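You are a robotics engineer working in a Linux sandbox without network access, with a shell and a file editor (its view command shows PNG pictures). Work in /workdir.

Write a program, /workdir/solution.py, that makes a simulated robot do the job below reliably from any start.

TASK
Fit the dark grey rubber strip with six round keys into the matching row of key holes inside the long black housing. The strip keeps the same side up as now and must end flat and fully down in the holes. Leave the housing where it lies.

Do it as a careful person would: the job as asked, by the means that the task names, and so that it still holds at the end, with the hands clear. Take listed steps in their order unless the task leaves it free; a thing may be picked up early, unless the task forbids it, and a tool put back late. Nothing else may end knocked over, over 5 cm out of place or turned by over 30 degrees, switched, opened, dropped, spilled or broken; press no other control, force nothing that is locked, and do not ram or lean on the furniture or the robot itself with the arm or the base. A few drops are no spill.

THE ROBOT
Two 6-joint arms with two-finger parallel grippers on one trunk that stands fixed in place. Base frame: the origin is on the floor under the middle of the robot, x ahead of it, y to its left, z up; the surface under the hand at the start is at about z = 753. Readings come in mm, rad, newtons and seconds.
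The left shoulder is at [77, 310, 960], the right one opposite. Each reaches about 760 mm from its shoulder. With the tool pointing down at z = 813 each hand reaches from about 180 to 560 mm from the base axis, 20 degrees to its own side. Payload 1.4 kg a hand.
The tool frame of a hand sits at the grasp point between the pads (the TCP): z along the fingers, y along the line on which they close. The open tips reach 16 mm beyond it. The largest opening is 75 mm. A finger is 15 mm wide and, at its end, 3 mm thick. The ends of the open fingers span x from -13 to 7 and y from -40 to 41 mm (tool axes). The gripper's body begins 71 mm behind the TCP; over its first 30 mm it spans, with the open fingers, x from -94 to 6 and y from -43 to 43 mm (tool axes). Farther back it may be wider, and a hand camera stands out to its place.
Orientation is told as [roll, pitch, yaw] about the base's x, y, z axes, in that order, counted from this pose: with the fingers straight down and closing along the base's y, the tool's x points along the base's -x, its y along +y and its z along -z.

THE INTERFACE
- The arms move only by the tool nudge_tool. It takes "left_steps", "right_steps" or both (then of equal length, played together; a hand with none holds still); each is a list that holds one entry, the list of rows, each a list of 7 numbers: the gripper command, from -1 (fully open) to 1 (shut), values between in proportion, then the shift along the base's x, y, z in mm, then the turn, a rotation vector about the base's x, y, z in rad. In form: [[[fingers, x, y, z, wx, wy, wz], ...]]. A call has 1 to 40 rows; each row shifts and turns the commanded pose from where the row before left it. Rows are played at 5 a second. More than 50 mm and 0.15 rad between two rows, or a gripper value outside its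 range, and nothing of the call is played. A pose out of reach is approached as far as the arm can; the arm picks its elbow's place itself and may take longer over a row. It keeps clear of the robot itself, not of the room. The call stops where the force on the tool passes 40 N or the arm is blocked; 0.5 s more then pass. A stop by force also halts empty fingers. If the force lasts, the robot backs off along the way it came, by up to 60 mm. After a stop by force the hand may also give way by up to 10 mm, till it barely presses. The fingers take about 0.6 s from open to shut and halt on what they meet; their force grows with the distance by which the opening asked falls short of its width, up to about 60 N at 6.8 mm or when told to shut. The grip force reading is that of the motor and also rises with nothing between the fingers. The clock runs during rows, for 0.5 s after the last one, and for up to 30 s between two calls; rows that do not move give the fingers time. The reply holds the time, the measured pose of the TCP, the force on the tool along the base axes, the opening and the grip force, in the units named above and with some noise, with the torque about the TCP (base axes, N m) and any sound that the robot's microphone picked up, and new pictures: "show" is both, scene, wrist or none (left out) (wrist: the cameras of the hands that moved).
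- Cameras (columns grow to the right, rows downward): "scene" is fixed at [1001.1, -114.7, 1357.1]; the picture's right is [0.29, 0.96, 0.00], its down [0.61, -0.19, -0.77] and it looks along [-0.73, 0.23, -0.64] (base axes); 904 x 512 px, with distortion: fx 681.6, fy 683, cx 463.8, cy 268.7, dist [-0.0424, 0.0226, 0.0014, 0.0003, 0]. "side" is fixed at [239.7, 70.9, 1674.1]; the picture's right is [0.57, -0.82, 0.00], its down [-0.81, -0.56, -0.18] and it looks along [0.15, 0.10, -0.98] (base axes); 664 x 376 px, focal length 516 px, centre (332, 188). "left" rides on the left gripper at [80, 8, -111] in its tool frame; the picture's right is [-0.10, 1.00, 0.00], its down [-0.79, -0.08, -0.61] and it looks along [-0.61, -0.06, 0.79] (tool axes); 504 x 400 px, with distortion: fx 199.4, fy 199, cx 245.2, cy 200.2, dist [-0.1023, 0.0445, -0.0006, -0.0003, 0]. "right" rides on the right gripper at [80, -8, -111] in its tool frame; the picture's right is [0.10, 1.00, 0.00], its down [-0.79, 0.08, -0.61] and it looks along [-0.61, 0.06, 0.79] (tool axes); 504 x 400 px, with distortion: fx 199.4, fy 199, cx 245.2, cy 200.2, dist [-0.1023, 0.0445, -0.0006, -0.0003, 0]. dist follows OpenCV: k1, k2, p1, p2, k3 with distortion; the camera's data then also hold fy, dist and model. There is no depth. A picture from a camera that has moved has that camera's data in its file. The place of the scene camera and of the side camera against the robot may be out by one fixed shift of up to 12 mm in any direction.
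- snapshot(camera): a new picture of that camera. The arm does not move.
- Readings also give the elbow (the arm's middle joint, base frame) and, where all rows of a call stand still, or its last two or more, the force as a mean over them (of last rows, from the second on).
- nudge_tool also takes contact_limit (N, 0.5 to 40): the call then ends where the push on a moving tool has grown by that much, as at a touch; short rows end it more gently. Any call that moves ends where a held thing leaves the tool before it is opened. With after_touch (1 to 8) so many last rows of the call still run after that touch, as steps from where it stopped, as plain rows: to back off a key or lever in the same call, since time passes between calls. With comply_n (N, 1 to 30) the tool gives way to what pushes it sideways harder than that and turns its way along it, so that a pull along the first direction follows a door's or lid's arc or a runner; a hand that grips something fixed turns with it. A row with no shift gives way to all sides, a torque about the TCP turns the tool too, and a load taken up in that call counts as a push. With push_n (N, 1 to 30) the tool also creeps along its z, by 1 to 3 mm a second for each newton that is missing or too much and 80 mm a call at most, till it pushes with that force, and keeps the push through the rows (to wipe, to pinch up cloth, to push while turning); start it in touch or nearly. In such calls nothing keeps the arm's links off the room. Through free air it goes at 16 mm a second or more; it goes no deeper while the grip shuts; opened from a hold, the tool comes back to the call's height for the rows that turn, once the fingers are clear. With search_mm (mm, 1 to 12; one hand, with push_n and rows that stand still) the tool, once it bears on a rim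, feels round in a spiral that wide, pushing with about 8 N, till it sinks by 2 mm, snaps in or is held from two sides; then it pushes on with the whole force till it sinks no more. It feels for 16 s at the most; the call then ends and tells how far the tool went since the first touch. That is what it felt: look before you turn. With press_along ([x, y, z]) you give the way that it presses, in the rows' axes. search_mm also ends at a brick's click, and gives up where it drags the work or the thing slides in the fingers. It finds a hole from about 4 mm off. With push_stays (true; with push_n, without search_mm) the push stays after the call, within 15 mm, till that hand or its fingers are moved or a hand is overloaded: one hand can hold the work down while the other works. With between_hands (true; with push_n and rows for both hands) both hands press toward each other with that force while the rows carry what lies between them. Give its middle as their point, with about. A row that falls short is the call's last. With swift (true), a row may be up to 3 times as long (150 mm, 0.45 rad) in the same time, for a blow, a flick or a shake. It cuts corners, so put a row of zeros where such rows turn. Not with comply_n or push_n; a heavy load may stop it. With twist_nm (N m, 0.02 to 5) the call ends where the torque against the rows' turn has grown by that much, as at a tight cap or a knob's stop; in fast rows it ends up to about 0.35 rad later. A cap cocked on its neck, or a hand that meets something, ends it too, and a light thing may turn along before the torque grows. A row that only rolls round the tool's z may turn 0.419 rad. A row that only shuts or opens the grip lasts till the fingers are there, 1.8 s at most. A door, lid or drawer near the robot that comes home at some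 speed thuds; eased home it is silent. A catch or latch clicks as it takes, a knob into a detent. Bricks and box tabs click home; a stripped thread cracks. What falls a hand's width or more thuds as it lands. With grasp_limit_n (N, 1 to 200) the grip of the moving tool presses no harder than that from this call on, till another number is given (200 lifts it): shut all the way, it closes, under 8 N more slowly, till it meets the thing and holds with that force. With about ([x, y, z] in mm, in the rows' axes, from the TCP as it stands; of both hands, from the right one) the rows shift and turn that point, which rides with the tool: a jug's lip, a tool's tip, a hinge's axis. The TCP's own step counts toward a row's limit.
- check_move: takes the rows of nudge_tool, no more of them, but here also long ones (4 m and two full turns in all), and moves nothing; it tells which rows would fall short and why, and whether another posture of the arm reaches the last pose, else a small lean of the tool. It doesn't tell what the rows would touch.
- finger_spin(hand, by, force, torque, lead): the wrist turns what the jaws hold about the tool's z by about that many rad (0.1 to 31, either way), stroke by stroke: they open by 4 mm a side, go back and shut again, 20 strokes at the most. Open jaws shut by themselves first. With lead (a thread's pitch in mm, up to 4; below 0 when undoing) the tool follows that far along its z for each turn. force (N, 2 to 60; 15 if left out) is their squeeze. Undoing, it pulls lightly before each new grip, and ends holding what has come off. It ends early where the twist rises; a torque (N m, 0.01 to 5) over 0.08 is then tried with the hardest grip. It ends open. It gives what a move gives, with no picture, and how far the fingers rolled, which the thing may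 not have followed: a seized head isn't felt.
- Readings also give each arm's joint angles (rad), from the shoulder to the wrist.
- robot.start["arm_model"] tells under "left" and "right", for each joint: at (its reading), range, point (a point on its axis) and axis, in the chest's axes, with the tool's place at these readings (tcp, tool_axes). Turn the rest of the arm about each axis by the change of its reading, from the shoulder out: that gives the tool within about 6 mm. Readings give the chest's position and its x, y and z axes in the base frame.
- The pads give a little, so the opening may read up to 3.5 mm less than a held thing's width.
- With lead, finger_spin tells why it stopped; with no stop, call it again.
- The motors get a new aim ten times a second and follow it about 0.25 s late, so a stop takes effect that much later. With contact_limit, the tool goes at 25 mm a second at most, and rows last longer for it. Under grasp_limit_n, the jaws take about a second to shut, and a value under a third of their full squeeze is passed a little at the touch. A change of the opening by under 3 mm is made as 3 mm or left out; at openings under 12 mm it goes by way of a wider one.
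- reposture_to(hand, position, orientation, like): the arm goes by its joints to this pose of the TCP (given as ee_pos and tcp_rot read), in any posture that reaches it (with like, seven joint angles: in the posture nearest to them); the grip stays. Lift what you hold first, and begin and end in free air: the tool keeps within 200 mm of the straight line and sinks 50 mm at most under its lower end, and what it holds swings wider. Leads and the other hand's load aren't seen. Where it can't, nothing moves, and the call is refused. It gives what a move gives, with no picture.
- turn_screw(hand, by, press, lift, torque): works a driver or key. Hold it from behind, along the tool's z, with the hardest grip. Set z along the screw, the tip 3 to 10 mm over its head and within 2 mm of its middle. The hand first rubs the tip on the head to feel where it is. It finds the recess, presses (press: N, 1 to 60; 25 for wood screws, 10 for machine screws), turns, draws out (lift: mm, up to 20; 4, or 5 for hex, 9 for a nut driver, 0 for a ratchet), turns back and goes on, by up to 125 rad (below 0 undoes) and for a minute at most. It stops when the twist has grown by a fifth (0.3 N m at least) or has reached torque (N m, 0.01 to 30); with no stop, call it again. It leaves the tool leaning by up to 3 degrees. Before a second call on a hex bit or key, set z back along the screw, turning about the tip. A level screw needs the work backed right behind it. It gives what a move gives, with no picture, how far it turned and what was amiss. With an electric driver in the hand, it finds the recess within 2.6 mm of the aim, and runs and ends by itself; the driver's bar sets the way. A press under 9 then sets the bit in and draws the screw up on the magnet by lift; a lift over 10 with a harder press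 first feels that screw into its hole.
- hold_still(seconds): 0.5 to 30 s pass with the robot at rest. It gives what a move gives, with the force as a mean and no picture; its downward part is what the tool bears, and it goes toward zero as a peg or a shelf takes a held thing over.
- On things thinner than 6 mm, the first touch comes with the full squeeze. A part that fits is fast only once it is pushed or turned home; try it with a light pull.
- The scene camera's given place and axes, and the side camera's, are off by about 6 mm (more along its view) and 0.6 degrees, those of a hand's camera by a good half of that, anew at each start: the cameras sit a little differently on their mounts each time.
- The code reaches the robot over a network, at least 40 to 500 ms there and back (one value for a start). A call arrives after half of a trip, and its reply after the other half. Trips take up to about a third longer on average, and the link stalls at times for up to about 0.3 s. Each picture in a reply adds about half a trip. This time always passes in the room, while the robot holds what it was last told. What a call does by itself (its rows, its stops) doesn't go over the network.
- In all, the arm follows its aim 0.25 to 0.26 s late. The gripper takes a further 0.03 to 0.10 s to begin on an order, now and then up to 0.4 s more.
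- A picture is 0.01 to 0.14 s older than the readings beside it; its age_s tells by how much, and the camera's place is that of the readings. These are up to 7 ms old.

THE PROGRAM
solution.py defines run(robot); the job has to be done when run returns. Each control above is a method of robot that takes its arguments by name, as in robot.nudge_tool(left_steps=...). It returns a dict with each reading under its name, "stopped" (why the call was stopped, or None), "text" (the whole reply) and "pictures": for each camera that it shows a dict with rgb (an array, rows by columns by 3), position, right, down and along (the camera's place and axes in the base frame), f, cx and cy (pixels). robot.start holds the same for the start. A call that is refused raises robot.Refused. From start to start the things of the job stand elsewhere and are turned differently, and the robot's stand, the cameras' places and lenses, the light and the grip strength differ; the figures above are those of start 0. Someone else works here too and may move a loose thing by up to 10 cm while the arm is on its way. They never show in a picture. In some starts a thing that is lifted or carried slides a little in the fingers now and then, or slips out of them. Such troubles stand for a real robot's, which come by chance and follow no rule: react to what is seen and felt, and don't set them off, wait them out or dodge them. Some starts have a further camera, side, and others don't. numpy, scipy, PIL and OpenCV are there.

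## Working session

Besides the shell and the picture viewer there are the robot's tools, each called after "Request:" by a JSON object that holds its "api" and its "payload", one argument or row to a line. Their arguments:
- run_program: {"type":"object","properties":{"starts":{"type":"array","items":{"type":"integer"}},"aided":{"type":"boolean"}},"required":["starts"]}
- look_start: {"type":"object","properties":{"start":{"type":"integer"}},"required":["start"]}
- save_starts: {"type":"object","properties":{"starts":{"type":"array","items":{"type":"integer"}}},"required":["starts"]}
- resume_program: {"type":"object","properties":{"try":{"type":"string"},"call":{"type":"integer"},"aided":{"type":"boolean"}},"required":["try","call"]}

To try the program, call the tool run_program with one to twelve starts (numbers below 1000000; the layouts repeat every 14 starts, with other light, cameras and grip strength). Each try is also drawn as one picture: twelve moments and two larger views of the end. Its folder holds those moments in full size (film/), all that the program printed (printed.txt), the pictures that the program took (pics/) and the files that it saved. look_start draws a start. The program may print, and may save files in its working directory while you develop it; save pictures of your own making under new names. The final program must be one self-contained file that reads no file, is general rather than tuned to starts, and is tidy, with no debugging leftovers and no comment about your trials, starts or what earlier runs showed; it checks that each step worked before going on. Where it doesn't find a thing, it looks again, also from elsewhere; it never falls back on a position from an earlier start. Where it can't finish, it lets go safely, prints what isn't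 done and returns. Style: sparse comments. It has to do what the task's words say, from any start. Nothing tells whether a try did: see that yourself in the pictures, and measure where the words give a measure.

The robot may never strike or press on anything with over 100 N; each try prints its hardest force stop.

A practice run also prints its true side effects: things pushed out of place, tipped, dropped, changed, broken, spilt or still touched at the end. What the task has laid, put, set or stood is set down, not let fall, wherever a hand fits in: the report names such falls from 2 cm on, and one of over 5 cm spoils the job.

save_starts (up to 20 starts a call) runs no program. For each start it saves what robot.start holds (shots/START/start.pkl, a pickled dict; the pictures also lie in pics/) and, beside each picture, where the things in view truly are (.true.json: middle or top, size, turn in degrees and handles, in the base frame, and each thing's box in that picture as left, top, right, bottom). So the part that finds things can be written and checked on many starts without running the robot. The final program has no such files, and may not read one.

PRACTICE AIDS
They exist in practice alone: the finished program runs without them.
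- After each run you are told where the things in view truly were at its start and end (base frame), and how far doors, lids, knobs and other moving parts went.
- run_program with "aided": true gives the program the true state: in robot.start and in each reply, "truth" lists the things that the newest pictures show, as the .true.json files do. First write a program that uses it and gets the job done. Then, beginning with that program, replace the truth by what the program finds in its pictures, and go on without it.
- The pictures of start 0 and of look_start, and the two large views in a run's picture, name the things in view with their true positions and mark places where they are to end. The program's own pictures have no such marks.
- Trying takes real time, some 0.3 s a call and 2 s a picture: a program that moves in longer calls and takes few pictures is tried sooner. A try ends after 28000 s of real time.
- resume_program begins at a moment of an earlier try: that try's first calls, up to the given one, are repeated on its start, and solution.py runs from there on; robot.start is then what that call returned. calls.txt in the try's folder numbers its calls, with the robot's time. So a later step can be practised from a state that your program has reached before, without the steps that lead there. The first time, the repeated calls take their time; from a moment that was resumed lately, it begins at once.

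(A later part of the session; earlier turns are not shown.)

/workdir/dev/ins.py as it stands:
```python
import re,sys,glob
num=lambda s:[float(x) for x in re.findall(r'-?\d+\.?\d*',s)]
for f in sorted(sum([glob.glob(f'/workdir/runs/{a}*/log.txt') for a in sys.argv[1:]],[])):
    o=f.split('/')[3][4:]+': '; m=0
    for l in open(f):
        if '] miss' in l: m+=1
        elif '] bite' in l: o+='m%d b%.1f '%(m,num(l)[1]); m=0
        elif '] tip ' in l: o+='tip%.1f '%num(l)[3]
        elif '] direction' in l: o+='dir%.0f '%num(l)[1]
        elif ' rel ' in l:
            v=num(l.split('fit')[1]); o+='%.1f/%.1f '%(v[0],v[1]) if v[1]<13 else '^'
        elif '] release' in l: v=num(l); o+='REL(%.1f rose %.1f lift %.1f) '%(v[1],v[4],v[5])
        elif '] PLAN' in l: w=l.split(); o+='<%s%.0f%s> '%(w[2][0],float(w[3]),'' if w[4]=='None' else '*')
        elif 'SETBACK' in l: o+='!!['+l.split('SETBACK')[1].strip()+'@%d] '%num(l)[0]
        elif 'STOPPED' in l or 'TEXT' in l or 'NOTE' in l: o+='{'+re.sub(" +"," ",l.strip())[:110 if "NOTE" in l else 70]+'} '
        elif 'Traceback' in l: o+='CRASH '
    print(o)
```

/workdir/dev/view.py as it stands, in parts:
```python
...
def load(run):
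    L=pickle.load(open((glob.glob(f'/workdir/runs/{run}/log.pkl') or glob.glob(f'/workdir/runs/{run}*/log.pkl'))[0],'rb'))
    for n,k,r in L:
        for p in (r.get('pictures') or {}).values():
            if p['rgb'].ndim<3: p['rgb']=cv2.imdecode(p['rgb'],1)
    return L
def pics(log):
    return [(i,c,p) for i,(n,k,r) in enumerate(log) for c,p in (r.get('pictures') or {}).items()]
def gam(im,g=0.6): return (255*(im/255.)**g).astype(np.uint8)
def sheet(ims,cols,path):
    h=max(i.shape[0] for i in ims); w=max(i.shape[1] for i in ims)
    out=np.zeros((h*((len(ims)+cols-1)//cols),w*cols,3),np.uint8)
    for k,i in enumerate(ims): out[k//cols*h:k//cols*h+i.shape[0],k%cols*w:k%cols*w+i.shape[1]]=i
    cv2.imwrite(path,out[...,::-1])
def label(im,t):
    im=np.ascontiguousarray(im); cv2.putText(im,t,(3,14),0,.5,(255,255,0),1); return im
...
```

View /workdir/start0/pics/000_scene.png

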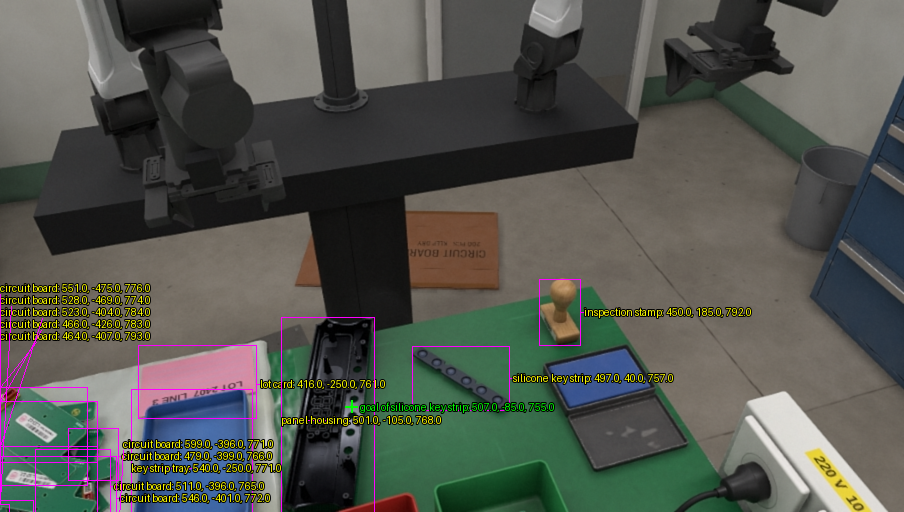

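Request:
{"api": "run_program", "payload": {
  "starts": [60,61,62,63,64,65,66,67,68,69,70,71],
  "aided": true
}}

```text
start 60: the program ran to its end; ended at 94 s after 70 calls; force stops 0; side effects: none; picture: runs/031_start60/film.png
truly, at the start (base frame, mm): silicone key strip middle [462.0, 70.0, 757.0], turned 150.0 degrees; key holes top [414.0, -43.0, 755.0], turned -14.0 degrees; inspection stamp middle [350.0, 185.0, 792.0], turned 0.0 degrees; ink pad middle [485.0, 192.0, 761.0], turned -90.0 degrees; panel housing middle [409.0, -63.0, 768.0], turned -14.0 degrees; lot card middle [316.0, -250.0, 761.0], turned -90.0 degrees; key strip tray middle [440.0, -250.0, 771.0], turned -92.0 degrees; tester mains plug middle [645.0, 238.0, 819.0], turned 0.0 degrees; circuit board middle [364.0, -407.0, 793.0], turned -135.0 degrees; green tested bin middle [650.0, 20.0, 783.0], turned -91.0 degrees; circuit board middle [411.0, -396.0, 765.0], turned -149.0 degrees; circuit board middle [379.0, -399.0, 766.0], turned -105.0 degrees; circuit board middle [423.0, -404.0, 784.0], turned -115.0 degrees; circuit board middle [366.0, -426.0, 783.0], turned -93.0 degrees; circuit board middle [446.0, -401.0, 772.0], turned 94.0 degrees; circuit board middle [651.0, 20.0, 762.0], turned -3.0 degrees
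truly, at the end (base frame, mm): silicone key strip middle [415.0, -40.0, 760.0], turned 166.0 degrees; key holes top [415.0, -40.0, 755.0], turned -14.0 degrees; circuit board middle [364.0, -407.0, 793.0], turned -135.0 degrees; circuit board middle [366.0, -426.0, 783.0], turned -93.0 degrees; circuit board middle [379.0, -399.0, 766.0], turned -105.0 degrees; circuit board middle [393.0, -449.0, 774.0], turned -126.0 degrees; circuit board middle [423.0, -404.0, 784.0], turned -115.0 degrees; circuit board middle [411.0, -396.0, 765.0], turned -149.0 degrees; circuit board middle [402.0, -473.0, 776.0], turned -39.0 degrees; circuit board middle [428.0, -469.0, 774.0], turned -139.0 degrees; lot card middle [316.0, -250.0, 761.0], turned -90.0 degrees; circuit board middle [446.0, -401.0, 772.0], turned 94.0 degrees; circuit board middle [451.0, -475.0, 776.0], turned -115.0 degrees; inspection stamp middle [350.0, 185.0, 792.0], turned 0.0 degrees; circuit board middle [478.0, -476.0, 777.0], turned -142.0 degrees; key strip tray middle [440.0, -250.0, 771.0], turned -92.0 degrees
The strip is seated.

start 61: the program ran to its end; ended at 191 s after 142 calls; force stops 0; side effects: none; picture: runs/031_start61/film.png
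truly, at the start (base frame, mm): silicone key strip middle [428.0, 99.0, 757.0], turned 132.0 degrees; key holes top [499.0, -22.0, 755.0], turned 2.0 degrees; lot card middle [416.0, -250.0, 761.0], turned -90.0 degrees; inspection stamp middle [450.0, 185.0, 792.0], turned 0.0 degrees; panel housing middle [500.0, -43.0, 768.0], turned 2.0 degrees; key strip tray middle [540.0, -250.0, 771.0], turned -92.0 degrees; ink pad middle [585.0, 192.0, 761.0], turned -90.0 degrees; circuit board middle [464.0, -407.0, 793.0], turned -135.0 degrees; circuit board middle [479.0, -399.0, 766.0], turned -105.0 degrees; circuit board middle [511.0, -396.0, 765.0], turned -149.0 degrees; circuit board middle [466.0, -426.0, 783.0], turned -93.0 degrees; circuit board middle [523.0, -404.0, 784.0], turned -115.0 degrees; circuit board middle [546.0, -401.0, 772.0], turned 94.0 degrees; circuit board middle [599.0, -396.0, 771.0], turned -84.0 degrees
truly, at the end (base frame, mm): silicone key strip middle [498.0, -22.0, 760.0], turned -177.0 degrees; key holes top [499.0, -21.0, 755.0], turned 2.0 degrees; circuit board middle [464.0, -407.0, 793.0], turned -135.0 degrees; circuit board middle [466.0, -426.0, 783.0], turned -93.0 degrees; circuit board middle [479.0, -399.0, 766.0], turned -105.0 degrees; lot card middle [416.0, -250.0, 761.0], turned -90.0 degrees; circuit board middle [493.0, -449.0, 774.0], turned -126.0 degrees; circuit board middle [511.0, -396.0, 765.0], turned -149.0 degrees; circuit board middle [523.0, -404.0, 784.0], turned -115.0 degrees; circuit board middle [528.0, -469.0, 774.0], turned -139.0 degrees; inspection stamp middle [450.0, 185.0, 792.0], turned 0.0 degrees; circuit board middle [546.0, -401.0, 772.0], turned 94.0 degrees; circuit board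 middle [551.0, -475.0, 776.0], turned -115.0 degrees; circuit board middle [578.0, -476.0, 777.0], turned -142.0 degrees; key strip tray middle [540.0, -250.0, 771.0], turned -92.0 degrees; circuit board middle [599.0, -396.0, 771.0], turned -84.0 degrees
The strip is seated.

start 62: the program ran to its end; ended at 182 s after 142 calls; force stops 0; side effects: none; picture: runs/031_start62/film.png
truly, at the start (base frame, mm): silicone key strip middle [511.0, 132.0, 757.0], turned 0.0 degrees; key holes top [489.0, -9.0, 755.0], turned 5.0 degrees; inspection stamp middle [450.0, 235.0, 792.0], turned 0.0 degrees; lot card middle [416.0, -200.0, 761.0], turned -90.0 degrees; panel housing middle [491.0, -30.0, 768.0], turned 5.0 degrees; ink pad middle [585.0, 242.0, 761.0], turned -90.0 degrees; key strip tray middle [540.0, -200.0, 771.0], turned -92.0 degrees; circuit board middle [464.0, -357.0, 793.0], turned -135.0 degrees; circuit board middle [479.0, -349.0, 766.0], turned -105.0 degrees; circuit board middle [466.0, -376.0, 783.0], turned -93.0 degrees; circuit board middle [511.0, -346.0, 765.0], turned -149.0 degrees; circuit board middle [523.0, -354.0, 784.0], turned -115.0 degrees; circuit board middle [546.0, -351.0, 772.0], turned 94.0 degrees; circuit board middle [493.0, -399.0, 774.0], turned -126.0 degrees; circuit board middle [528.0, -419.0, 774.0], turned -139.0 degrees; circuit board middle [599.0, -346.0, 771.0], turned -84.0 degrees
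truly, at the end (base frame, mm): silicone key strip middle [488.0, -7.0, 760.0], turned 5.0 degrees; key holes top [488.0, -7.0, 755.0], turned 5.0 degrees; circuit board middle [464.0, -357.0, 793.0], turned -135.0 degrees; circuit board middle [466.0, -376.0, 783.0], turned -93.0 degrees; circuit board middle [479.0, -349.0, 766.0], turned -105.0 degrees; inspection stamp middle [450.0, 235.0, 792.0], turned 0.0 degrees; circuit board middle [511.0, -346.0, 765.0], turned -149.0 degrees; circuit board middle [523.0, -354.0, 784.0], turned -115.0 degrees; lot card middle [416.0, -200.0, 761.0], turned -90.0 degrees; circuit board middle [528.0, -419.0, 774.0], turned -139.0 degrees; circuit board middle [546.0, -351.0, 772.0], turned 94.0 degrees; circuit board middle [551.0, -425.0, 776.0], turned -115.0 degrees; circuit board middle [578.0, -426.0, 777.0], turned -142.0 degrees; key strip tray middle [540.0, -200.0, 771.0], turned -92.0 degrees; circuit board middle [599.0, -346.0, 771.0], turned -84.0 degrees; ink pad middle [585.0, 242.0, 761.0], turned -90.0 degrees
The strip is seated.

start 63: the program ran to its end; ended at 150 s after 143 calls; force stops 0; side effects: none; picture: runs/031_start63/film.png
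truly, at the start (base frame, mm): silicone key strip middle [477.0, -11.0, 757.0], turned -142.0 degrees; key holes top [420.0, -88.0, 755.0], turned 0.0 degrees; inspection stamp middle [350.0, 135.0, 792.0], turned 0.0 degrees; lot card middle [316.0, -300.0, 761.0], turned -90.0 degrees; ink pad middle [485.0, 142.0, 761.0], turned -90.0 degrees; key strip tray middle [440.0, -300.0, 771.0], turned -92.0 degrees; panel housing middle [420.0, -109.0, 768.0], turned 0.0 degrees; circuit board middle [364.0, -457.0, 793.0], turned -135.0 degrees; circuit board middle [411.0, -446.0, 765.0], turned -149.0 degrees; circuit board middle [379.0, -449.0, 766.0], turned -105.0 degrees; circuit board middle [423.0, -454.0, 784.0], turned -115.0 degrees; circuit board middle [366.0, -476.0, 783.0], turned -93.0 degrees; circuit board middle [446.0, -451.0, 772.0], turned 94.0 degrees; circuit board middle [393.0, -499.0, 774.0], turned -126.0 degrees; circuit board middle [499.0, -446.0, 771.0], turned -84.0 degrees; tester mains plug middle [645.0, 188.0, 819.0], turned 0.0 degrees
truly, at the end (base frame, mm): silicone key strip middle [425.0, -45.0, 757.0], turned -177.0 degrees; key holes top [420.0, -88.0, 755.0], turned 0.0 degrees; circuit board middle [364.0, -457.0, 793.0], turned -135.0 degrees; circuit board middle [366.0, -476.0, 783.0], turned -93.0 degrees; circuit board middle [379.0, -449.0, 766.0], turned -105.0 degrees; circuit board middle [423.0, -454.0, 784.0], turned -115.0 degrees; circuit board middle [411.0, -446.0, 765.0], turned -149.0 degrees; lot card middle [316.0, -300.0, 761.0], turned -90.0 degrees; circuit board middle [393.0, -499.0, 774.0], turned -126.0 degrees; circuit board middle [402.0, -523.0, 776.0], turned -39.0 degrees; circuit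 board middle [446.0, -451.0, 772.0], turned 94.0 degrees; circuit board middle [428.0, -519.0, 774.0], turned -139.0 degrees; circuit board middle [451.0, -525.0, 776.0], turned -115.0 degrees; key strip tray middle [440.0, -300.0, 771.0], turned -92.0 degrees; circuit board middle [478.0, -526.0, 777.0], turned -142.0 degrees; circuit board middle [499.0, -446.0, 771.0], turned -84.0 degrees
truly, parts that move: tester lid turns from 0 (shut) to 100 (open) degrees: -0 at the start, -0 to -0 on the way, -0 at the end
The strip is not fitted: the strip is not where it was seen.

start 64: the program ran to its end; ended at 166 s after 136 calls; force stops 0; side effects: none; picture: runs/031_start64/film.png
truly, at the start (base frame, mm): silicone key strip middle [471.0, 68.0, 757.0], turned 28.0 degrees; key holes top [433.0, -50.0, 755.0], turned 9.0 degrees; inspection stamp middle [400.0, 185.0, 792.0], turned 0.0 degrees; lot card middle [366.0, -250.0, 761.0], turned -90.0 degrees; panel housing middle [436.0, -71.0, 768.0], turned 9.0 degrees; key strip tray middle [490.0, -250.0, 771.0], turned -92.0 degrees; ink pad middle [535.0, 192.0, 761.0], turned -90.0 degrees; circuit board middle [414.0, -407.0, 793.0], turned -135.0 degrees; circuit board middle [461.0, -396.0, 765.0], turned -149.0 degrees; circuit board middle [429.0, -399.0, 766.0], turned -105.0 degrees; circuit board middle [473.0, -404.0, 784.0], turned -115.0 degrees; circuit board middle [416.0, -426.0, 783.0], turned -93.0 degrees; circuit board middle [496.0, -401.0, 772.0], turned 94.0 degrees; circuit board middle [443.0, -449.0, 774.0], turned -126.0 degrees; circuit board middle [549.0, -396.0, 771.0], turned -84.0 degrees; tester mains plug middle [695.0, 238.0, 819.0],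 turned 0.0 degrees
truly, at the end (base frame, mm): silicone key strip middle [431.0, -43.0, 760.0], turned 7.0 degrees; key holes top [431.0, -44.0, 755.0], turned 7.0 degrees; circuit board middle [414.0, -407.0, 793.0], turned -135.0 degrees; circuit board middle [416.0, -426.0, 783.0], turned -93.0 degrees; circuit board middle [429.0, -399.0, 766.0], turned -105.0 degrees; circuit board middle [443.0, -449.0, 774.0], turned -126.0 degrees; circuit board middle [461.0, -396.0, 765.0], turned -149.0 degrees; circuit board middle [473.0, -404.0, 784.0], turned -115.0 degrees; lot card middle [366.0, -250.0, 761.0], turned -90.0 degrees; circuit board middle [478.0, -469.0, 774.0], turned -139.0 degrees; circuit board middle [496.0, -401.0, 772.0], turned 94.0 degrees; inspection stamp middle [400.0, 185.0, 792.0], turned 0.0 degrees; circuit board middle [501.0, -475.0, 776.0], turned -115.0 degrees; circuit board middle [528.0, -476.0, 777.0], turned -142.0 degrees; key strip tray middle [490.0, -250.0, 771.0], turned -92.0 degrees; circuit board middle [549.0, -396.0, 771.0], turned -84.0 degrees
The strip is seated.

start 65: the program ran to its end; ended at 198 s after 155 calls; force stops 0; side effects: none; picture: runs/031_start65/film.png
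truly, at the start (base frame, mm): silicone key strip middle [417.0, 6.0, 757.0], turned -23.0 degrees; key holes top [413.0, -82.0, 755.0], turned -8.0 degrees; inspection stamp middle [350.0, 185.0, 792.0], turned 0.0 degrees; lot card middle [316.0, -250.0, 761.0], turned -90.0 degrees; panel housing middle [410.0, -103.0, 768.0], turned -8.0 degrees; ink pad middle [485.0, 192.0, 761.0], turned -90.0 degrees; key strip tray middle [440.0, -250.0, 771.0], turned -92.0 degrees; circuit board middle [364.0, -407.0, 793.0], turned -135.0 degrees; circuit board middle [411.0, -396.0, 765.0], turned -149.0 degrees; circuit board middle [379.0, -399.0, 766.0], turned -105.0 degrees; circuit board middle [366.0, -426.0, 783.0], turned -93.0 degrees; circuit board middle [423.0, -404.0, 784.0], turned -115.0 degrees; circuit board middle [446.0, -401.0, 772.0], turned 94.0 degrees; circuit board middle [393.0, -449.0, 774.0], turned -126.0 degrees; circuit board middle [499.0, -396.0, 771.0], turned -84.0 degrees; tester mains plug middle [645.0, 238.0, 819.0], turned 0.0 degrees
truly, at the end (base frame, mm): silicone key strip middle [414.0, -82.0, 760.0], turned -8.0 degrees; key holes top [413.0, -82.0, 755.0], turned -8.0 degrees; circuit board middle [364.0, -407.0, 793.0], turned -135.0 degrees; circuit board middle [366.0, -426.0, 783.0], turned -93.0 degrees; circuit board middle [379.0, -399.0, 766.0], turned -105.0 degrees; circuit board middle [393.0, -449.0, 774.0], turned -126.0 degrees; circuit board middle [423.0, -404.0, 784.0], turned -115.0 degrees; circuit board middle [411.0, -396.0, 765.0], turned -149.0 degrees; circuit board middle [402.0, -473.0, 776.0], turned -39.0 degrees; circuit board middle [428.0, -469.0, 774.0], turned -139.0 degrees;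 lot card middle [316.0, -250.0, 761.0], turned -90.0 degrees; circuit board middle [446.0, -401.0, 772.0], turned 94.0 degrees; circuit board middle [451.0, -475.0, 776.0], turned -115.0 degrees; circuit board middle [478.0, -476.0, 777.0], turned -142.0 degrees; inspection stamp middle [350.0, 185.0, 792.0], turned 0.0 degrees; circuit board middle [499.0, -396.0, 771.0], turned -84.0 degrees
The strip is seated.

start 66: the program ran to its end; ended at 152 s after 125 calls; force stops 0; side effects: none; picture: runs/031_start66/film.png
truly, at the start (base frame, mm): silicone key strip middle [473.0, 105.0, 757.0], turned -121.0 degrees; key holes top [487.0, 2.0, 755.0], turned 6.0 degrees; inspection stamp middle [450.0, 235.0, 792.0], turned 0.0 degrees; ink pad middle [585.0, 242.0, 761.0], turned -90.0 degrees; panel housing middle [489.0, -19.0, 768.0], turned 6.0 degrees; lot card middle [416.0, -200.0, 761.0], turned -90.0 degrees; key strip tray middle [540.0, -200.0, 771.0], turned -92.0 degrees; circuit board middle [464.0, -357.0, 793.0], turned -135.0 degrees; circuit board middle [466.0, -376.0, 783.0], turned -93.0 degrees; tester mains plug middle [745.0, 288.0, 819.0], turned 0.0 degrees; circuit board middle [479.0, -349.0, 766.0], turned -105.0 degrees; circuit board middle [511.0, -346.0, 765.0], turned -149.0 degrees; circuit board middle [523.0, -354.0, 784.0], turned -115.0 degrees; green tested bin middle [750.0, 70.0, 783.0], turned -91.0 degrees
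truly, at the end (base frame, mm): silicone key strip middle [486.0, 2.0, 760.0], turned -173.0 degrees; key holes top [486.0, 2.0, 755.0], turned 7.0 degrees; circuit board middle [464.0, -357.0, 793.0], turned -135.0 degrees; circuit board middle [466.0, -376.0, 783.0], turned -93.0 degrees; circuit board middle [479.0, -349.0, 766.0], turned -105.0 degrees; inspection stamp middle [450.0, 235.0, 792.0], turned 0.0 degrees; circuit board middle [511.0, -346.0, 765.0], turned -149.0 degrees; circuit board middle [523.0, -354.0, 784.0], turned -115.0 degrees; lot card middle [416.0, -200.0, 761.0], turned -90.0 degrees; circuit board middle [528.0, -419.0, 774.0], turned -139.0 degrees; circuit board middle [551.0, -425.0, 776.0], turned -115.0 degrees; circuit board middle [546.0, -351.0, 772.0], turned 94.0 degrees; circuit board middle [578.0, -426.0, 777.0], turned -142.0 degrees; circuit board middle [599.0, -346.0, 771.0], turned -84.0 degrees; key strip tray middle [540.0, -200.0, 771.0], turned -92.0 degrees; ink pad middle [585.0, 242.0, 761.0], turned -90.0 degrees
The strip is seated.

start 67: the program ran to its end; ended at 79 s after 63 calls; force stops 0; side effects: none; picture: runs/031_start67/film.png
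truly, at the start (base frame, mm): silicone key strip middle [343.0, 102.0, 757.0], turned 25.0 degrees; key holes top [420.0, 12.0, 755.0], turned 0.0 degrees; inspection stamp middle [350.0, 235.0, 792.0], turned 0.0 degrees; ink pad middle [485.0, 242.0, 761.0], turned -90.0 degrees; lot card middle [316.0, -200.0, 761.0], turned -90.0 degrees; panel housing middle [420.0, -9.0, 768.0], turned 0.0 degrees; key strip tray middle [440.0, -200.0, 771.0], turned -92.0 degrees; tester mains plug middle [645.0, 288.0, 819.0], turned 0.0 degrees; circuit board middle [364.0, -357.0, 793.0], turned -135.0 degrees; green tested bin middle [650.0, 70.0, 783.0], turned -91.0 degrees; circuit board middle [379.0, -349.0, 766.0], turned -105.0 degrees; circuit board middle [411.0, -346.0, 765.0], turned -149.0 degrees; circuit board middle [366.0, -376.0, 783.0], turned -93.0 degrees; circuit board middle [651.0, 70.0, 762.0], turned -3.0 degrees; circuit board middle [423.0, -354.0, 784.0], turned -115.0 degrees; circuit board middle [446.0, -351.0, 772.0], turned 94.0 degrees
truly, at the end (base frame, mm): silicone key strip middle [419.0, 11.0, 760.0], turned 0.0 degrees; key holes top [420.0, 12.0, 755.0], turned 0.0 degrees; circuit board middle [364.0, -357.0, 793.0], turned -135.0 degrees; circuit board middle [366.0, -376.0, 783.0], turned -93.0 degrees; circuit board middle [393.0, -399.0, 774.0], turned -126.0 degrees; circuit board middle [379.0, -349.0, 766.0], turned -105.0 degrees; circuit board middle [402.0, -423.0, 776.0], turned -39.0 degrees; circuit board middle [423.0, -354.0, 784.0], turned -115.0 degrees; circuit board middle [428.0, -419.0, 774.0], turned -139.0 degrees; circuit board middle [411.0, -346.0, 765.0], turned -149.0 degrees; inspection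 stamp middle [350.0, 235.0, 792.0], turned 0.0 degrees; circuit board middle [451.0, -425.0, 776.0], turned -115.0 degrees; circuit board middle [446.0, -351.0, 772.0], turned 94.0 degrees; circuit board middle [478.0, -426.0, 777.0], turned -142.0 degrees; lot card middle [316.0, -200.0, 761.0], turned -90.0 degrees; circuit board middle [499.0, -346.0, 771.0], turned -84.0 degrees
The strip is seated.

start 68: the program ran to its end; ended at 168 s after 121 calls; force stops 0; side effects: none; picture: runs/031_start68/film.png
truly, at the start (base frame, mm): silicone key strip middle [473.0, 63.0, 757.0], turned -147.0 degrees; key holes top [493.0, -117.0, 755.0], turned 163.0 degrees; inspection stamp middle [450.0, 185.0, 792.0], turned 0.0 degrees; lot card middle [416.0, -250.0, 761.0], turned -90.0 degrees; ink pad middle [585.0, 192.0, 761.0], turned -90.0 degrees; panel housing middle [499.0, -97.0, 768.0], turned 163.0 degrees; key strip tray middle [540.0, -250.0, 771.0], turned -92.0 degrees; circuit board middle [464.0, -407.0, 793.0], turned -135.0 degrees; circuit board middle [466.0, -426.0, 783.0], turned -93.0 degrees; circuit board middle [479.0, -399.0, 766.0], turned -105.0 degrees; circuit board middle [511.0, -396.0, 765.0], turned -149.0 degrees; circuit board middle [523.0, -404.0, 784.0], turned -115.0 degrees; circuit board middle [546.0, -401.0, 772.0], turned 94.0 degrees; circuit board middle [493.0, -449.0, 774.0], turned -126.0 degrees; tester mains plug middle [745.0, 238.0, 819.0], turned 0.0 degrees; circuit board middle [528.0, -469.0, 774.0], turned -139.0 degrees
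truly, at the end (base frame, mm): silicone key strip middle [491.0, -118.0, 760.0], turned 163.0 degrees; key holes top [492.0, -118.0, 755.0], turned 163.0 degrees; circuit board middle [464.0, -407.0, 793.0], turned -135.0 degrees; circuit board middle [466.0, -426.0, 783.0], turned -93.0 degrees; lot card middle [416.0, -250.0, 761.0], turned -90.0 degrees; circuit board middle [479.0, -399.0, 766.0], turned -105.0 degrees; circuit board middle [493.0, -449.0, 774.0], turned -126.0 degrees; circuit board middle [511.0, -396.0, 765.0], turned -149.0 degrees; circuit board middle [523.0, -404.0, 784.0], turned -115.0 degrees; inspection stamp middle [450.0, 185.0, 792.0], turned 0.0 degrees; circuit board middle [528.0, -469.0, 774.0], turned -139.0 degrees; circuit board middle [546.0, -401.0, 772.0], turned 94.0 degrees; circuit board middle [551.0, -475.0, 776.0], turned -115.0 degrees; key strip tray middle [540.0, -250.0, 771.0], turned -92.0 degrees; circuit board middle [578.0, -476.0, 777.0], turned -142.0 degrees; circuit board middle [599.0, -396.0, 771.0], turned -84.0 degrees
The strip is seated.

start 69: the program ran to its end; ended at 100 s after 70 calls; force stops 0; side effects: none; picture: runs/031_start69/film.png
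truly, at the start (base frame, mm): silicone key strip middle [329.0, 129.0, 757.0], turned 134.0 degrees; key holes top [405.0, -16.0, 755.0], turned -177.0 degrees; inspection stamp middle [350.0, 235.0, 792.0], turned 0.0 degrees; panel housing middle [404.0, 5.0, 768.0], turned -177.0 degrees; lot card middle [316.0, -200.0, 761.0], turned -90.0 degrees; ink pad middle [485.0, 242.0, 761.0], turned -90.0 degrees; key strip tray middle [440.0, -200.0, 771.0], turned -92.0 degrees; circuit board middle [364.0, -357.0, 793.0], turned -135.0 degrees; tester mains plug middle [645.0, 288.0, 819.0], turned 0.0 degrees; circuit board middle [380.0, -349.0, 766.0], turned -105.0 degrees; circuit board middle [411.0, -346.0, 765.0], turned -149.0 degrees; circuit board middle [366.0, -376.0, 783.0], turned -93.0 degrees; circuit board middle [423.0, -354.0, 784.0], turned -115.0 degrees; circuit board middle [446.0, -351.0, 772.0], turned 94.0 degrees; circuit board middle [393.0, -399.0, 774.0], turned -126.0 degrees; green tested bin middle [650.0, 70.0, 783.0], turned -91.0 degrees
truly, at the end (base frame, mm): silicone key strip middle [405.0, -17.0, 760.0], turned -177.0 degrees; key holes top [405.0, -17.0, 755.0], turned -177.0 degrees; circuit board middle [364.0, -357.0, 793.0], turned -135.0 degrees; circuit board middle [366.0, -376.0, 783.0], turned -93.0 degrees; circuit board middle [393.0, -399.0, 774.0], turned -126.0 degrees; circuit board middle [380.0, -349.0, 766.0], turned -105.0 degrees; circuit board middle [402.0, -423.0, 776.0], turned -39.0 degrees; circuit board middle [423.0, -354.0, 784.0], turned -115.0 degrees; circuit board middle [428.0, -419.0, 774.0], turned -139.0 degrees; circuit board middle [411.0, -346.0, 765.0], turned -149.0 degrees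; inspection stamp middle [350.0, 235.0, 792.0], turned 0.0 degrees; circuit board middle [451.0, -425.0, 776.0], turned -115.0 degrees; circuit board middle [446.0, -351.0, 772.0], turned 94.0 degrees; circuit board middle [478.0, -426.0, 777.0], turned -142.0 degrees; lot card middle [316.0, -200.0, 761.0], turned -90.0 degrees; circuit board middle [499.0, -346.0, 771.0], turned -84.0 degrees
The strip is seated.

start 70: the program ran to its end; ended at 212 s after 144 calls; force stops 0; side effects: none; picture: runs/031_start70/film.png
truly, at the start (base frame, mm): silicone key strip middle [497.0, 40.0, 757.0], turned 34.0 degrees; key holes top [507.0, -85.0, 755.0], turned -15.0 degrees; inspection stamp middle [450.0, 185.0, 792.0], turned 0.0 degrees; lot card middle [416.0, -250.0, 761.0], turned -90.0 degrees; panel housing middle [501.0, -105.0, 768.0], turned -15.0 degrees; key strip tray middle [540.0, -250.0, 771.0], turned -92.0 degrees; ink pad middle [585.0, 192.0, 761.0], turned -90.0 degrees; circuit board middle [464.0, -407.0, 793.0], turned -135.0 degrees; circuit board middle [479.0, -399.0, 766.0], turned -105.0 degrees; circuit board middle [511.0, -396.0, 765.0], turned -149.0 degrees; circuit board middle [466.0, -426.0, 783.0], turned -93.0 degrees; circuit board middle [523.0, -404.0, 784.0], turned -115.0 degrees; circuit board middle [546.0, -401.0, 772.0], turned 94.0 degrees; circuit board middle [493.0, -449.0, 774.0], turned -126.0 degrees; circuit board middle [599.0, -396.0, 771.0], turned -84.0 degrees; circuit board middle [528.0, -469.0, 774.0], turned -139.0 degrees
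truly, at the end (base frame, mm): silicone key strip middle [507.0, -85.0, 760.0], turned -16.0 degrees; key holes top [507.0, -84.0, 755.0], turned -15.0 degrees; circuit board middle [464.0, -407.0, 793.0], turned -135.0 degrees; circuit board middle [466.0, -426.0, 783.0], turned -93.0 degrees; lot card middle [416.0, -250.0, 761.0], turned -90.0 degrees; circuit board middle [479.0, -399.0, 766.0], turned -105.0 degrees; circuit board middle [493.0, -449.0, 774.0], turned -126.0 degrees; circuit board middle [511.0, -396.0, 765.0], turned -149.0 degrees; circuit board middle [523.0, -404.0, 784.0], turned -115.0 degrees; inspection stamp middle [450.0, 185.0, 792.0], turned 0.0 degrees; circuit board middle [528.0, -469.0, 774.0], turned -139.0 degrees; circuit board middle [546.0, -401.0, 772.0], turned 94.0 degrees; circuit board middle [551.0, -475.0, 776.0], turned -115.0 degrees; key strip tray middle [540.0, -250.0, 771.0], turned -92.0 degrees; circuit board middle [578.0, -476.0, 777.0], turned -142.0 degrees; circuit board middle [599.0, -396.0, 771.0], turned -84.0 degrees
The strip is seated.

start 71: the program ran to its end; ended at 87 s after 80 calls; force stops 0; side effects: none; picture: runs/031_start71/film.png
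truly, at the start (base frame, mm): silicone key strip middle [423.0, 28.0, 757.0], turned 18.0 degrees; key holes top [435.0, -105.0, 755.0], turned 167.0 degrees; inspection stamp middle [400.0, 185.0, 792.0], turned 0.0 degrees; lot card middle [366.0, -250.0, 761.0], turned -90.0 degrees; key strip tray middle [490.0, -250.0, 771.0], turned -92.0 degrees; panel housing middle [440.0, -84.0, 768.0], turned 167.0 degrees; circuit board middle [414.0, -407.0, 793.0], turned -135.0 degrees; ink pad middle [535.0, 192.0, 761.0], turned -90.0 degrees; circuit board middle [416.0, -426.0, 783.0], turned -93.0 degrees; circuit board middle [429.0, -399.0, 766.0], turned -105.0 degrees; circuit board middle [461.0, -396.0, 765.0], turned -149.0 degrees; circuit board middle [473.0, -404.0, 784.0], turned -115.0 degrees; circuit board middle [496.0, -401.0, 772.0], turned 94.0 degrees; circuit board middle [443.0, -449.0, 774.0], turned -126.0 degrees; circuit board middle [549.0, -396.0, 771.0], turned -84.0 degrees; circuit board middle [478.0, -469.0, 774.0], turned -139.0 degrees
truly, at the end (base frame, mm): silicone key strip middle [436.0, -104.0, 760.0], turned -13.0 degrees; key holes top [435.0, -104.0, 755.0], turned 167.0 degrees; circuit board middle [414.0, -407.0, 793.0], turned -135.0 degrees; circuit board middle [416.0, -426.0, 783.0], turned -93.0 degrees; circuit board middle [429.0, -399.0, 766.0], turned -105.0 degrees; circuit board middle [443.0, -449.0, 774.0], turned -126.0 degrees; circuit board middle [461.0, -396.0, 765.0], turned -149.0 degrees; circuit board middle [473.0, -404.0, 784.0], turned -115.0 degrees; lot card middle [366.0, -250.0, 761.0], turned -90.0 degrees; circuit board middle [478.0, -469.0, 774.0], turned -139.0 degrees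; circuit board middle [496.0, -401.0, 772.0], turned 94.0 degrees; circuit board middle [501.0, -475.0, 776.0], turned -115.0 degrees; inspection stamp middle [400.0, 185.0, 792.0], turned 0.0 degrees; circuit board middle [528.0, -476.0, 777.0], turned -142.0 degrees; key strip tray middle [490.0, -250.0, 771.0], turned -92.0 degrees; circuit board middle [549.0, -396.0, 771.0], turned -84.0 degrees
truly, parts that move: tester lid turns from 0 (shut) to 100 (open) degrees: -0 at the start, -0 to -0 on the way, -0 at the end; spring test pins slides from 0 (shut) to 2 (open) mm: -0 at the start, -0 to -0 on the way, -0 at the end
The strip is seated.
```

```bash
cd /workdir; python dev/ins.py 031 | cut -c1-900; cat dev/lg.sh; cat dev/L.py dev/view.py
```

```text
start60: <l14> <l11> dir-10 tip21.3 m0 b9.9 m4 b3.9 ^^^^1.1/10.0 1.2/9.2 0.8/10.0 1.0/1.4 0.9/1.7 0.5/3.9 REL(17.6 rose 8.8 lift 1.2) 0.2/0.6 
start61: <r14*> <r14*> <r14*> dir-9 tip16.1 m0 b9.6 <r14> dir-6 tip17.9 m0 b10.3 m13 b3.7 ^^^0.7/9.6 1.9/6.6 2.5/7.9 1.0/7.4 1.0/4.2 REL(17.8 rose 4.6 lift 1.0) 0.7/0.2 
start62: <r14*> <r11*> <r11*> dir7 tip24.6 m0 b11.6 <r11> dir9 tip18.5 m0 b8.8 m7 b3.5 ^^^^2.2/9.8 1.9/8.2 1.5/8.2 2.0/8.8 1.3/8.9 1.3/9.0 1.1/9.0 1.1/9.1 1.0/9.3 0.7/1.6 0.7/2.2 1.3/5.5 1.6/5.2 0.9/7.3 0.8/1.3 0.8/4.1 REL(17.8 rose 4.1 lift 0.2) 0.6/0.3 
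start63: <r11> <r14> dir-5 tip19.3 m0 b10.3 m7 b2.4 m1 b2.5 {[52] STOPPED stopped in row 6 (right hand): the held thing left the to} !![the right arm was stopped@52] <r8> !![the strip is not where it was seen@61] <r8> !![the strip is not where it was seen@71] <r8> !![the strip is not where it was seen@81] <r8> !![the strip is not where it was seen@88] <r8> !![the strip is not where it was seen@96] <r8> !![the strip is not where it was seen@103] <r8> !![the strip is not where it was seen@111] <r8> !![the strip is not where it was seen@118] <r8> !![the strip is not where it was seen@128] <r8> !![the strip is not where it was seen@135] <r8> !![the strip is not where it was seen@142] 
start64: <r8*> <r8*> <r8*> dir9 tip14.7 m0 b9.5 <r8> !![the strip is not where it was seen@69] <r11> dir8 tip12.0 m0 b9.0 m4 b3.9 ^^^^0.7/9.1 0.5/3.3 REL(18.1 rose 3.8 lift 4.0) REL(18.1 rose 7.3 lift 0.3) 0.7/0.5 
start65: <r8> <r8> !![the strip is not where it was seen@13] <r8*> <r8*> dir4 tip15.8 m0 b8.8 <r8> dir7 tip15.4 m0 b9.3 m3 b1.4 m7 b4.6 m7 b3.3 ^^^1.3/9.8 0.6/8.8 1.0/5.7 0.8/5.6 1.0/4.0 REL(15.9 rose 3.2 lift 0.7) 1.4/-0.1 
start66: <r14*> <r14*> <r14*> dir-5 tip15.2 m0 b9.2 <r14> dir-6 tip21.1 m0 b8.3 m5 b3.9 ^^^^0.6/10.3 0.3/1.8 0.4/1.3 0.8/5.0 0.8/4.2 REL(17.7 rose 4.2 lift 0.2) 0.8/0.3 
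start67: <l8> <l8> !![the strip is not where it was seen@14] <l8> dir7 tip20.9 m0 b8.9 m3 b2.9 ^^0.9/9.7 0.6/3.8 REL(17.6 rose 5.7 lift 1.0) 0.8/0.1 
start68: <r14*> <r8*> <r8*> dir-1 tip20.9 m0 b9.5 <r8> dir-6 tip15.5 m0 b10.4 m5 b4.0 ^^1.2/8.0 1.6/10.5 1.4/9.1 0.9/8.9 1.6/4.4 REL(16.0 rose 3.5 lift 1.4) 1.1/0.5 
start69: <l8> <l8> dir-7 tip17.1 m0 b8.8 m5 b3.2 ^^0.8/7.3 1.8/6.3 0.6/6.7 1.2/2.7 0.3/4.1 REL(17.8 rose 6.1 lift 0.2) 0.9/0.5 
start70: <r8*> <r8*> <r8*> !![the strip is not where it was seen@29] <r8*> dir8 tip16.4 m0 b9.2 <r8> dir9 tip11.7 m0 b9.4 m8 b3.5 ^^^^^^1.7/6.9 1.4/8.1 1.6/8.9 2.1/9.1 0.4/6.8 1.0/2.7 0.6/3.8 REL(17.8 rose 5.9 lift -0.1) 1.1/0.3 
start71: <r11> <r8> !![the strip is not where it was seen@13] <r14> dir9 tip15.3 m0 b9.3 m6 b3.5 ^^0.4/9.1 0.6/3.2 0.2/3.2 0.2/3.1 0.4/3.3 0.7/4.5 REL(18.3 rose 6.1 lift 0.0) 0.6/0.8 
#!/bin/bash
# compact log
sed -E 's/ +/ /g; s/\[ /[/g; s/\.0([],  ])/\1/g; s/ rms=[0-9.]+//g' /workdir/runs/$1/log.txt | cut -c1-${2:-200}
import glob
for _f in ('a_base','b_vision'): exec(open(f'/workdir/src/{_f}.py').read())
from view import *
from cam import shot
np.set_printoptions(precision=2,suppress=True,linewidth=220)
def eul(R): return np.degrees(Rotation.from_matrix(R).as_euler('xyz'))
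import pickle,sys,cv2,numpy as np,glob
def load(run):
    L=pickle.load(open((glob.glob(f'/workdir/runs/{run}/log.pkl') or glob.glob(f'/workdir/runs/{run}*/log.pkl'))[0],'rb'))
    for n,k,r in L:
        for p in (r.get('pictures') or {}).values():
            if p['rgb'].ndim<3: p['rgb']=cv2.imdecode(p['rgb'],1)
    return L
def pics(log):
    return [(i,c,p) for i,(n,k,r) in enumerate(log) for c,p in (r.get('pictures') or {}).items()]
def gam(im,g=0.6): return (255*(im/255.)**g).astype(np.uint8)
def sheet(ims,cols,path):
    h=max(i.shape[0] for i in ims); w=max(i.shape[1] for i in ims)
    out=np.zeros((h*((len(ims)+cols-1)//cols),w*cols,3),np.uint8)
    for k,i in enumerate(ims): out[k//cols*h:k//cols*h+i.shape[0],k%cols*w:k%cols*w+i.shape[1]]=i
    cv2.imwrite(path,out[...,::-1])
def label(im,t):
    im=np.ascontiguousarray(im); cv2.putText(im,t,(3,14),0,.5,(255,255,0),1); return im
def scat(x,y,t,c=None,w=260,h=200,xr=None,yr=None):
    im=np.full((h,w,3),255,np.uint8); xr=xr or np.abs(x).max()*1.05; yr=yr or np.abs(y).max()*1.05
    cv2.line(im,(w//2,0),(w//2,h),(200,200,200)); cv2.line(im,(0,h//2),(w,h//2),(200,200,200)); cv2.rectangle(im,(0,0),(w-1,h-1),(0,0,0))
    for i in range(len(x)): cv2.circle(im,(int(w/2+x[i]/xr*w/2),int(h/2-y[i]/yr*h/2)),2,(255,0,0) if c is not None and c[i] else (0,0,255),-1)
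    cv2.putText(im,f'{t} x{xr:.3g} y{yr:.3g}',(3,12),0,.38,(0,0,0),1); return im
```

```bash
cd /workdir; dev/lg.sh 031_start63 220 | grep -v ' mv ' | sed -n 22,52p; cd dev; python -c "
from L import *
L=load('031_start63')
P=[(i,c,p) for i,c,p in pics(L) if 48<=i<=62]
print([(i,c) for i,c,p in P])
sheet([label(gam(cv2.resize(p['rgb'],(504,400)) if c!='right' else p['rgb']),f'{i} {c}') for i,c,p in P][-6:],3,'/tmp/a.png')"
```

```text
[33] strip [466.62 -0.76 763.8 ] [-0. 0.06 38.4 ] n=6/6 T [477, -10, 757] -141 0 [753, 762] H [420, -88] 0.0
[33] miss [-2.04 1.66 -2.5 ]
[35] strip [466.61 -0.6 763.53] [-0. -0.05 38.42] n=6/6 T [477, -10, 757] -141 0 [753, 762] H [420, -88] 0.0
[35] miss [2.07 -0.09 2.08]
[37] strip [465.42 0.22 763.54] [0. 0.19 38.59] n=6/6 T [477, -10, 757] -141 0 [753, 762] H [420, -88] 0.0
[37] miss [0.72 -0.27 1.16]
[39] strip [465.06 0.55 763.48] [0. 0.16 38.63] n=6/6 T [477, -10, 757] -141 0 [753, 762] H [420, -88] 0.0
[39] miss [1. -0.24 1.13]
[41] strip [465.12 1.03 763.55] [0. 0.15 38.65] n=6/6 T [477, -10, 757] -141 0 [753, 762] H [420, -88] 0.0
[41] miss [0.58 -0.03 1.06]
[43] strip [464.83 0.7 763.21] [0. 0.22 38.68] n=6/6 T [477, -10, 757] -141 0 [753, 762] H [420, -88] 0.0
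[43] miss [0.72 -0.42 0.6 ]
[44] fingers 21.1 15 [0.5 0.6 0.1]
[45] held [4.71 -0.57 17.53] [179.97 -14.27 -179.88] 15 6 T [477, -10, 757] -141 0 [753, 762] H [420, -88] 0.0
[45] bite 2.43 [7.78 -0.57 19.26]
[46] fingers 15 21.1 [-0.1 0.2 -0.1]
[47] strip [465.16 0.34 763.06] [-0. 0.26 38.74] n=6/6 T [477, -10, 757] -141 0 [753, 762] H [420, -88] 0.0
[47] miss [1.52 0.05 0.75]
[48] fingers 21.1 15 [0.3 -0.3 0. ]
[49] held [4.64 -0.59 17.43] [-180. -14.3 179.99] 15 6 T [477, -10, 757] -141 0 [753, 762] H [420, -88] 0.0
[49] bite 2.55 [7.78 -0.59 19.26]
[51] held [4.65 -0.35 17.25] [179.99 -14.42 -179.96] 15 6 T [477, -10, 796] -141 0 [792, 801] H [420, -88] 0.0
[52] STOPPED stopped in row 6 (right hand): the held thing left the tool; the commanded pose is now the measured one
[52] SETBACK the right arm was stopped
[53] fingers 0 0 [0. -0.1 0.1]
[56] final None T [425, -45, 757] -177 180 [753, 762] H [420, -88] 0.0
[59] located strip [416.42 -36.62 749.05] [0. -0.24 -176.85] n=6/6 [220.9 -43.6 1935.8] T [425, -45, 757] -177 180 [753, 762] H [420, -88] 0.0
[59] PLAN right 8 None
[61] strip None T [425, -45, 757] -177 180 [753, 762] H [420, -88] 0.0
[61] SETBACK the strip is not where it was seen
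[63] final None T [425, -45, 757] -177 180 [753, 762] H [420, -88] 0.0
[(49, 'right'), (51, 'right'), (56, 'right'), (58, 'right'), (59, 'side'), (61, 'right')]
```

View /tmp/a.png

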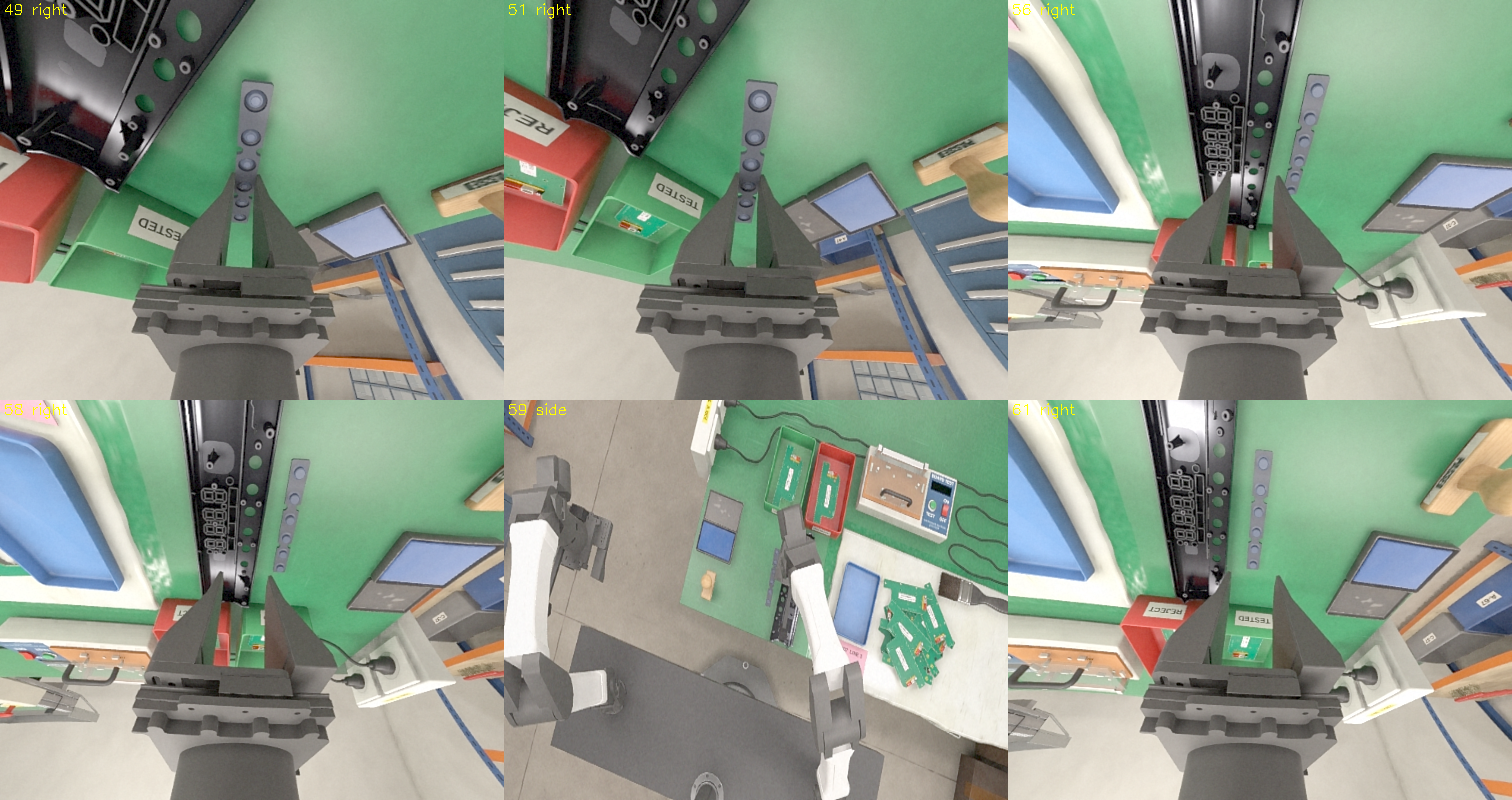

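```bash
cd /workdir; ls runs | wc -l; grep -l -E "left the to|does not lie right" runs/0*/log.txt | while read f; do echo "== $f"; grep -E -A4 -B2 "left the to|does not lie right" <(grep -v ' mv ' $f) | sed -E 's/ +/ /g' | grep -E " T |left the|lie right" | head -5 | sed -E 's/^(\[[0-9]+\] [a-zA-Z]+).* T /\1 T /' | cut -c1-130; done 2>/dev/null | grep -A5 -E "== runs/0(1[5-9]|2[0-8]|31)" | head -90
```

```text
105
== runs/024_start5/log.txt
[107] held T [432.0, 46.0, 757.0] -179.0 0 [753.0, 762.0] H [499.0, -22.0] 2.0
[107] SETBACK the strip does not lie right in the hand
[110] located T [432.0, 46.0, 757.0] -179.0 0 [753.0, 762.0] H [499.0, -22.0] 2.0
[112] strip T [432.0, 46.0, 757.0] -179.0 0 [753.0, 762.0] H [499.0, -22.0] 2.0
[152] held T [432.0, 39.0, 759.0] -179.0 0 [754.0, 763.0] H [499.0, -22.0] 2.0
== runs/025_start24/log.txt
[52] held T [527.0, 114.0, 798.0] -122.0 0 [793.0, 802.0] H [487.0, 2.0] 6.0
[53] STOPPED stopped in row 8 (left hand): the held thing left the tool; the commanded pose is now the measured one
[56] located T [449.0, 62.0, 757.0] -174.0 0 [753.0, 762.0] H [487.0, 2.0] 6.0
== runs/026_start26/log.txt
[161] strip T [474.0, -22.0, 757.0] 162.0 0 [753.0, 762.0] H [493.0, -117.0] 163.0
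[162] STOPPED stopped in row 3 (right hand): the held thing left the tool; the commanded pose is now the measured one
[164] strip T [473.0, -25.0, 757.0] 162.0 0 [753.0, 762.0] H [493.0, -117.0] 163.0
== runs/026_start30/log.txt
[35] strip T [392.0, 53.0, 757.0] -49.0 0 [753.0, 762.0] H [392.0, -78.0] 4.0
[36] STOPPED stopped in row 1 (right hand): the held thing left the tool; the commanded pose is now the measured one
[38] strip T [390.0, 51.0, 757.0] -50.0 0 [753.0, 762.0] H [392.0, -78.0] 4.0
== runs/026_start37/log.txt
[43] held T [411.0, -84.0, 799.0] -7.0 7 [794.0, 805.0] H [413.0, -82.0] -8.0
[44] STOPPED stopped in row 4 (right hand): the held thing left the tool; the commanded pose is now the measured one
[45] STOPPED stopped in row 1 (right hand): the held thing left the tool; the commanded pose is now the measured one
[48] final T [411.0, -85.0, 766.0] -8.0 4 [760.0, 771.0] H [413.0, -82.0] -8.0
[50] located T [411.0, -85.0, 766.0] -8.0 4 [760.0, 771.0] H [413.0, -82.0] -8.0
== runs/028_start42/log.txt
[43] held T [494.0, 45.0, 757.0] 34.0 0 [753.0, 762.0] H [507.0, -85.0] -15.0
[43] SETBACK the strip does not lie right in the hand
[48] located T [494.0, 45.0, 757.0] 34.0 0 [753.0, 762.0] H [507.0, -85.0] -15.0
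[52] strip T [494.0, 45.0, 757.0] 34.0 0 [753.0, 762.0] H [507.0, -85.0] -15.0
== runs/028_start49/log.txt
[81] held T [426.0, 25.0, 799.0] -131.0 0 [795.0, 803.0] H [420.0, -88.0] 0.0
[82] STOPPED stopped in row 7 (right hand): the held thing left the tool; the commanded pose is now the measured one
[86] final T [419.0, -59.0, 759.0] -172.0 35 [751.0, 767.0] H [420.0, -88.0] 0.0
[88] located T [419.0, -59.0, 759.0] -172.0 35 [751.0, 767.0] H [420.0, -88.0] 0.0
== runs/029_start43/log.txt
--
== runs/031_start63/log.txt
[51] held T [477.0, -10.0, 796.0] -141.0 0 [792.0, 801.0] H [420.0, -88.0] 0.0
[52] STOPPED stopped in row 6 (right hand): the held thing left the tool; the commanded pose is now the measured one
[56] final T [425.0, -45.0, 757.0] -177.0 180 [753.0, 762.0] H [420.0, -88.0] 0.0
[59] located T [425.0, -45.0, 757.0] -177.0 180 [753.0, 762.0] H [420.0, -88.0] 0.0
```

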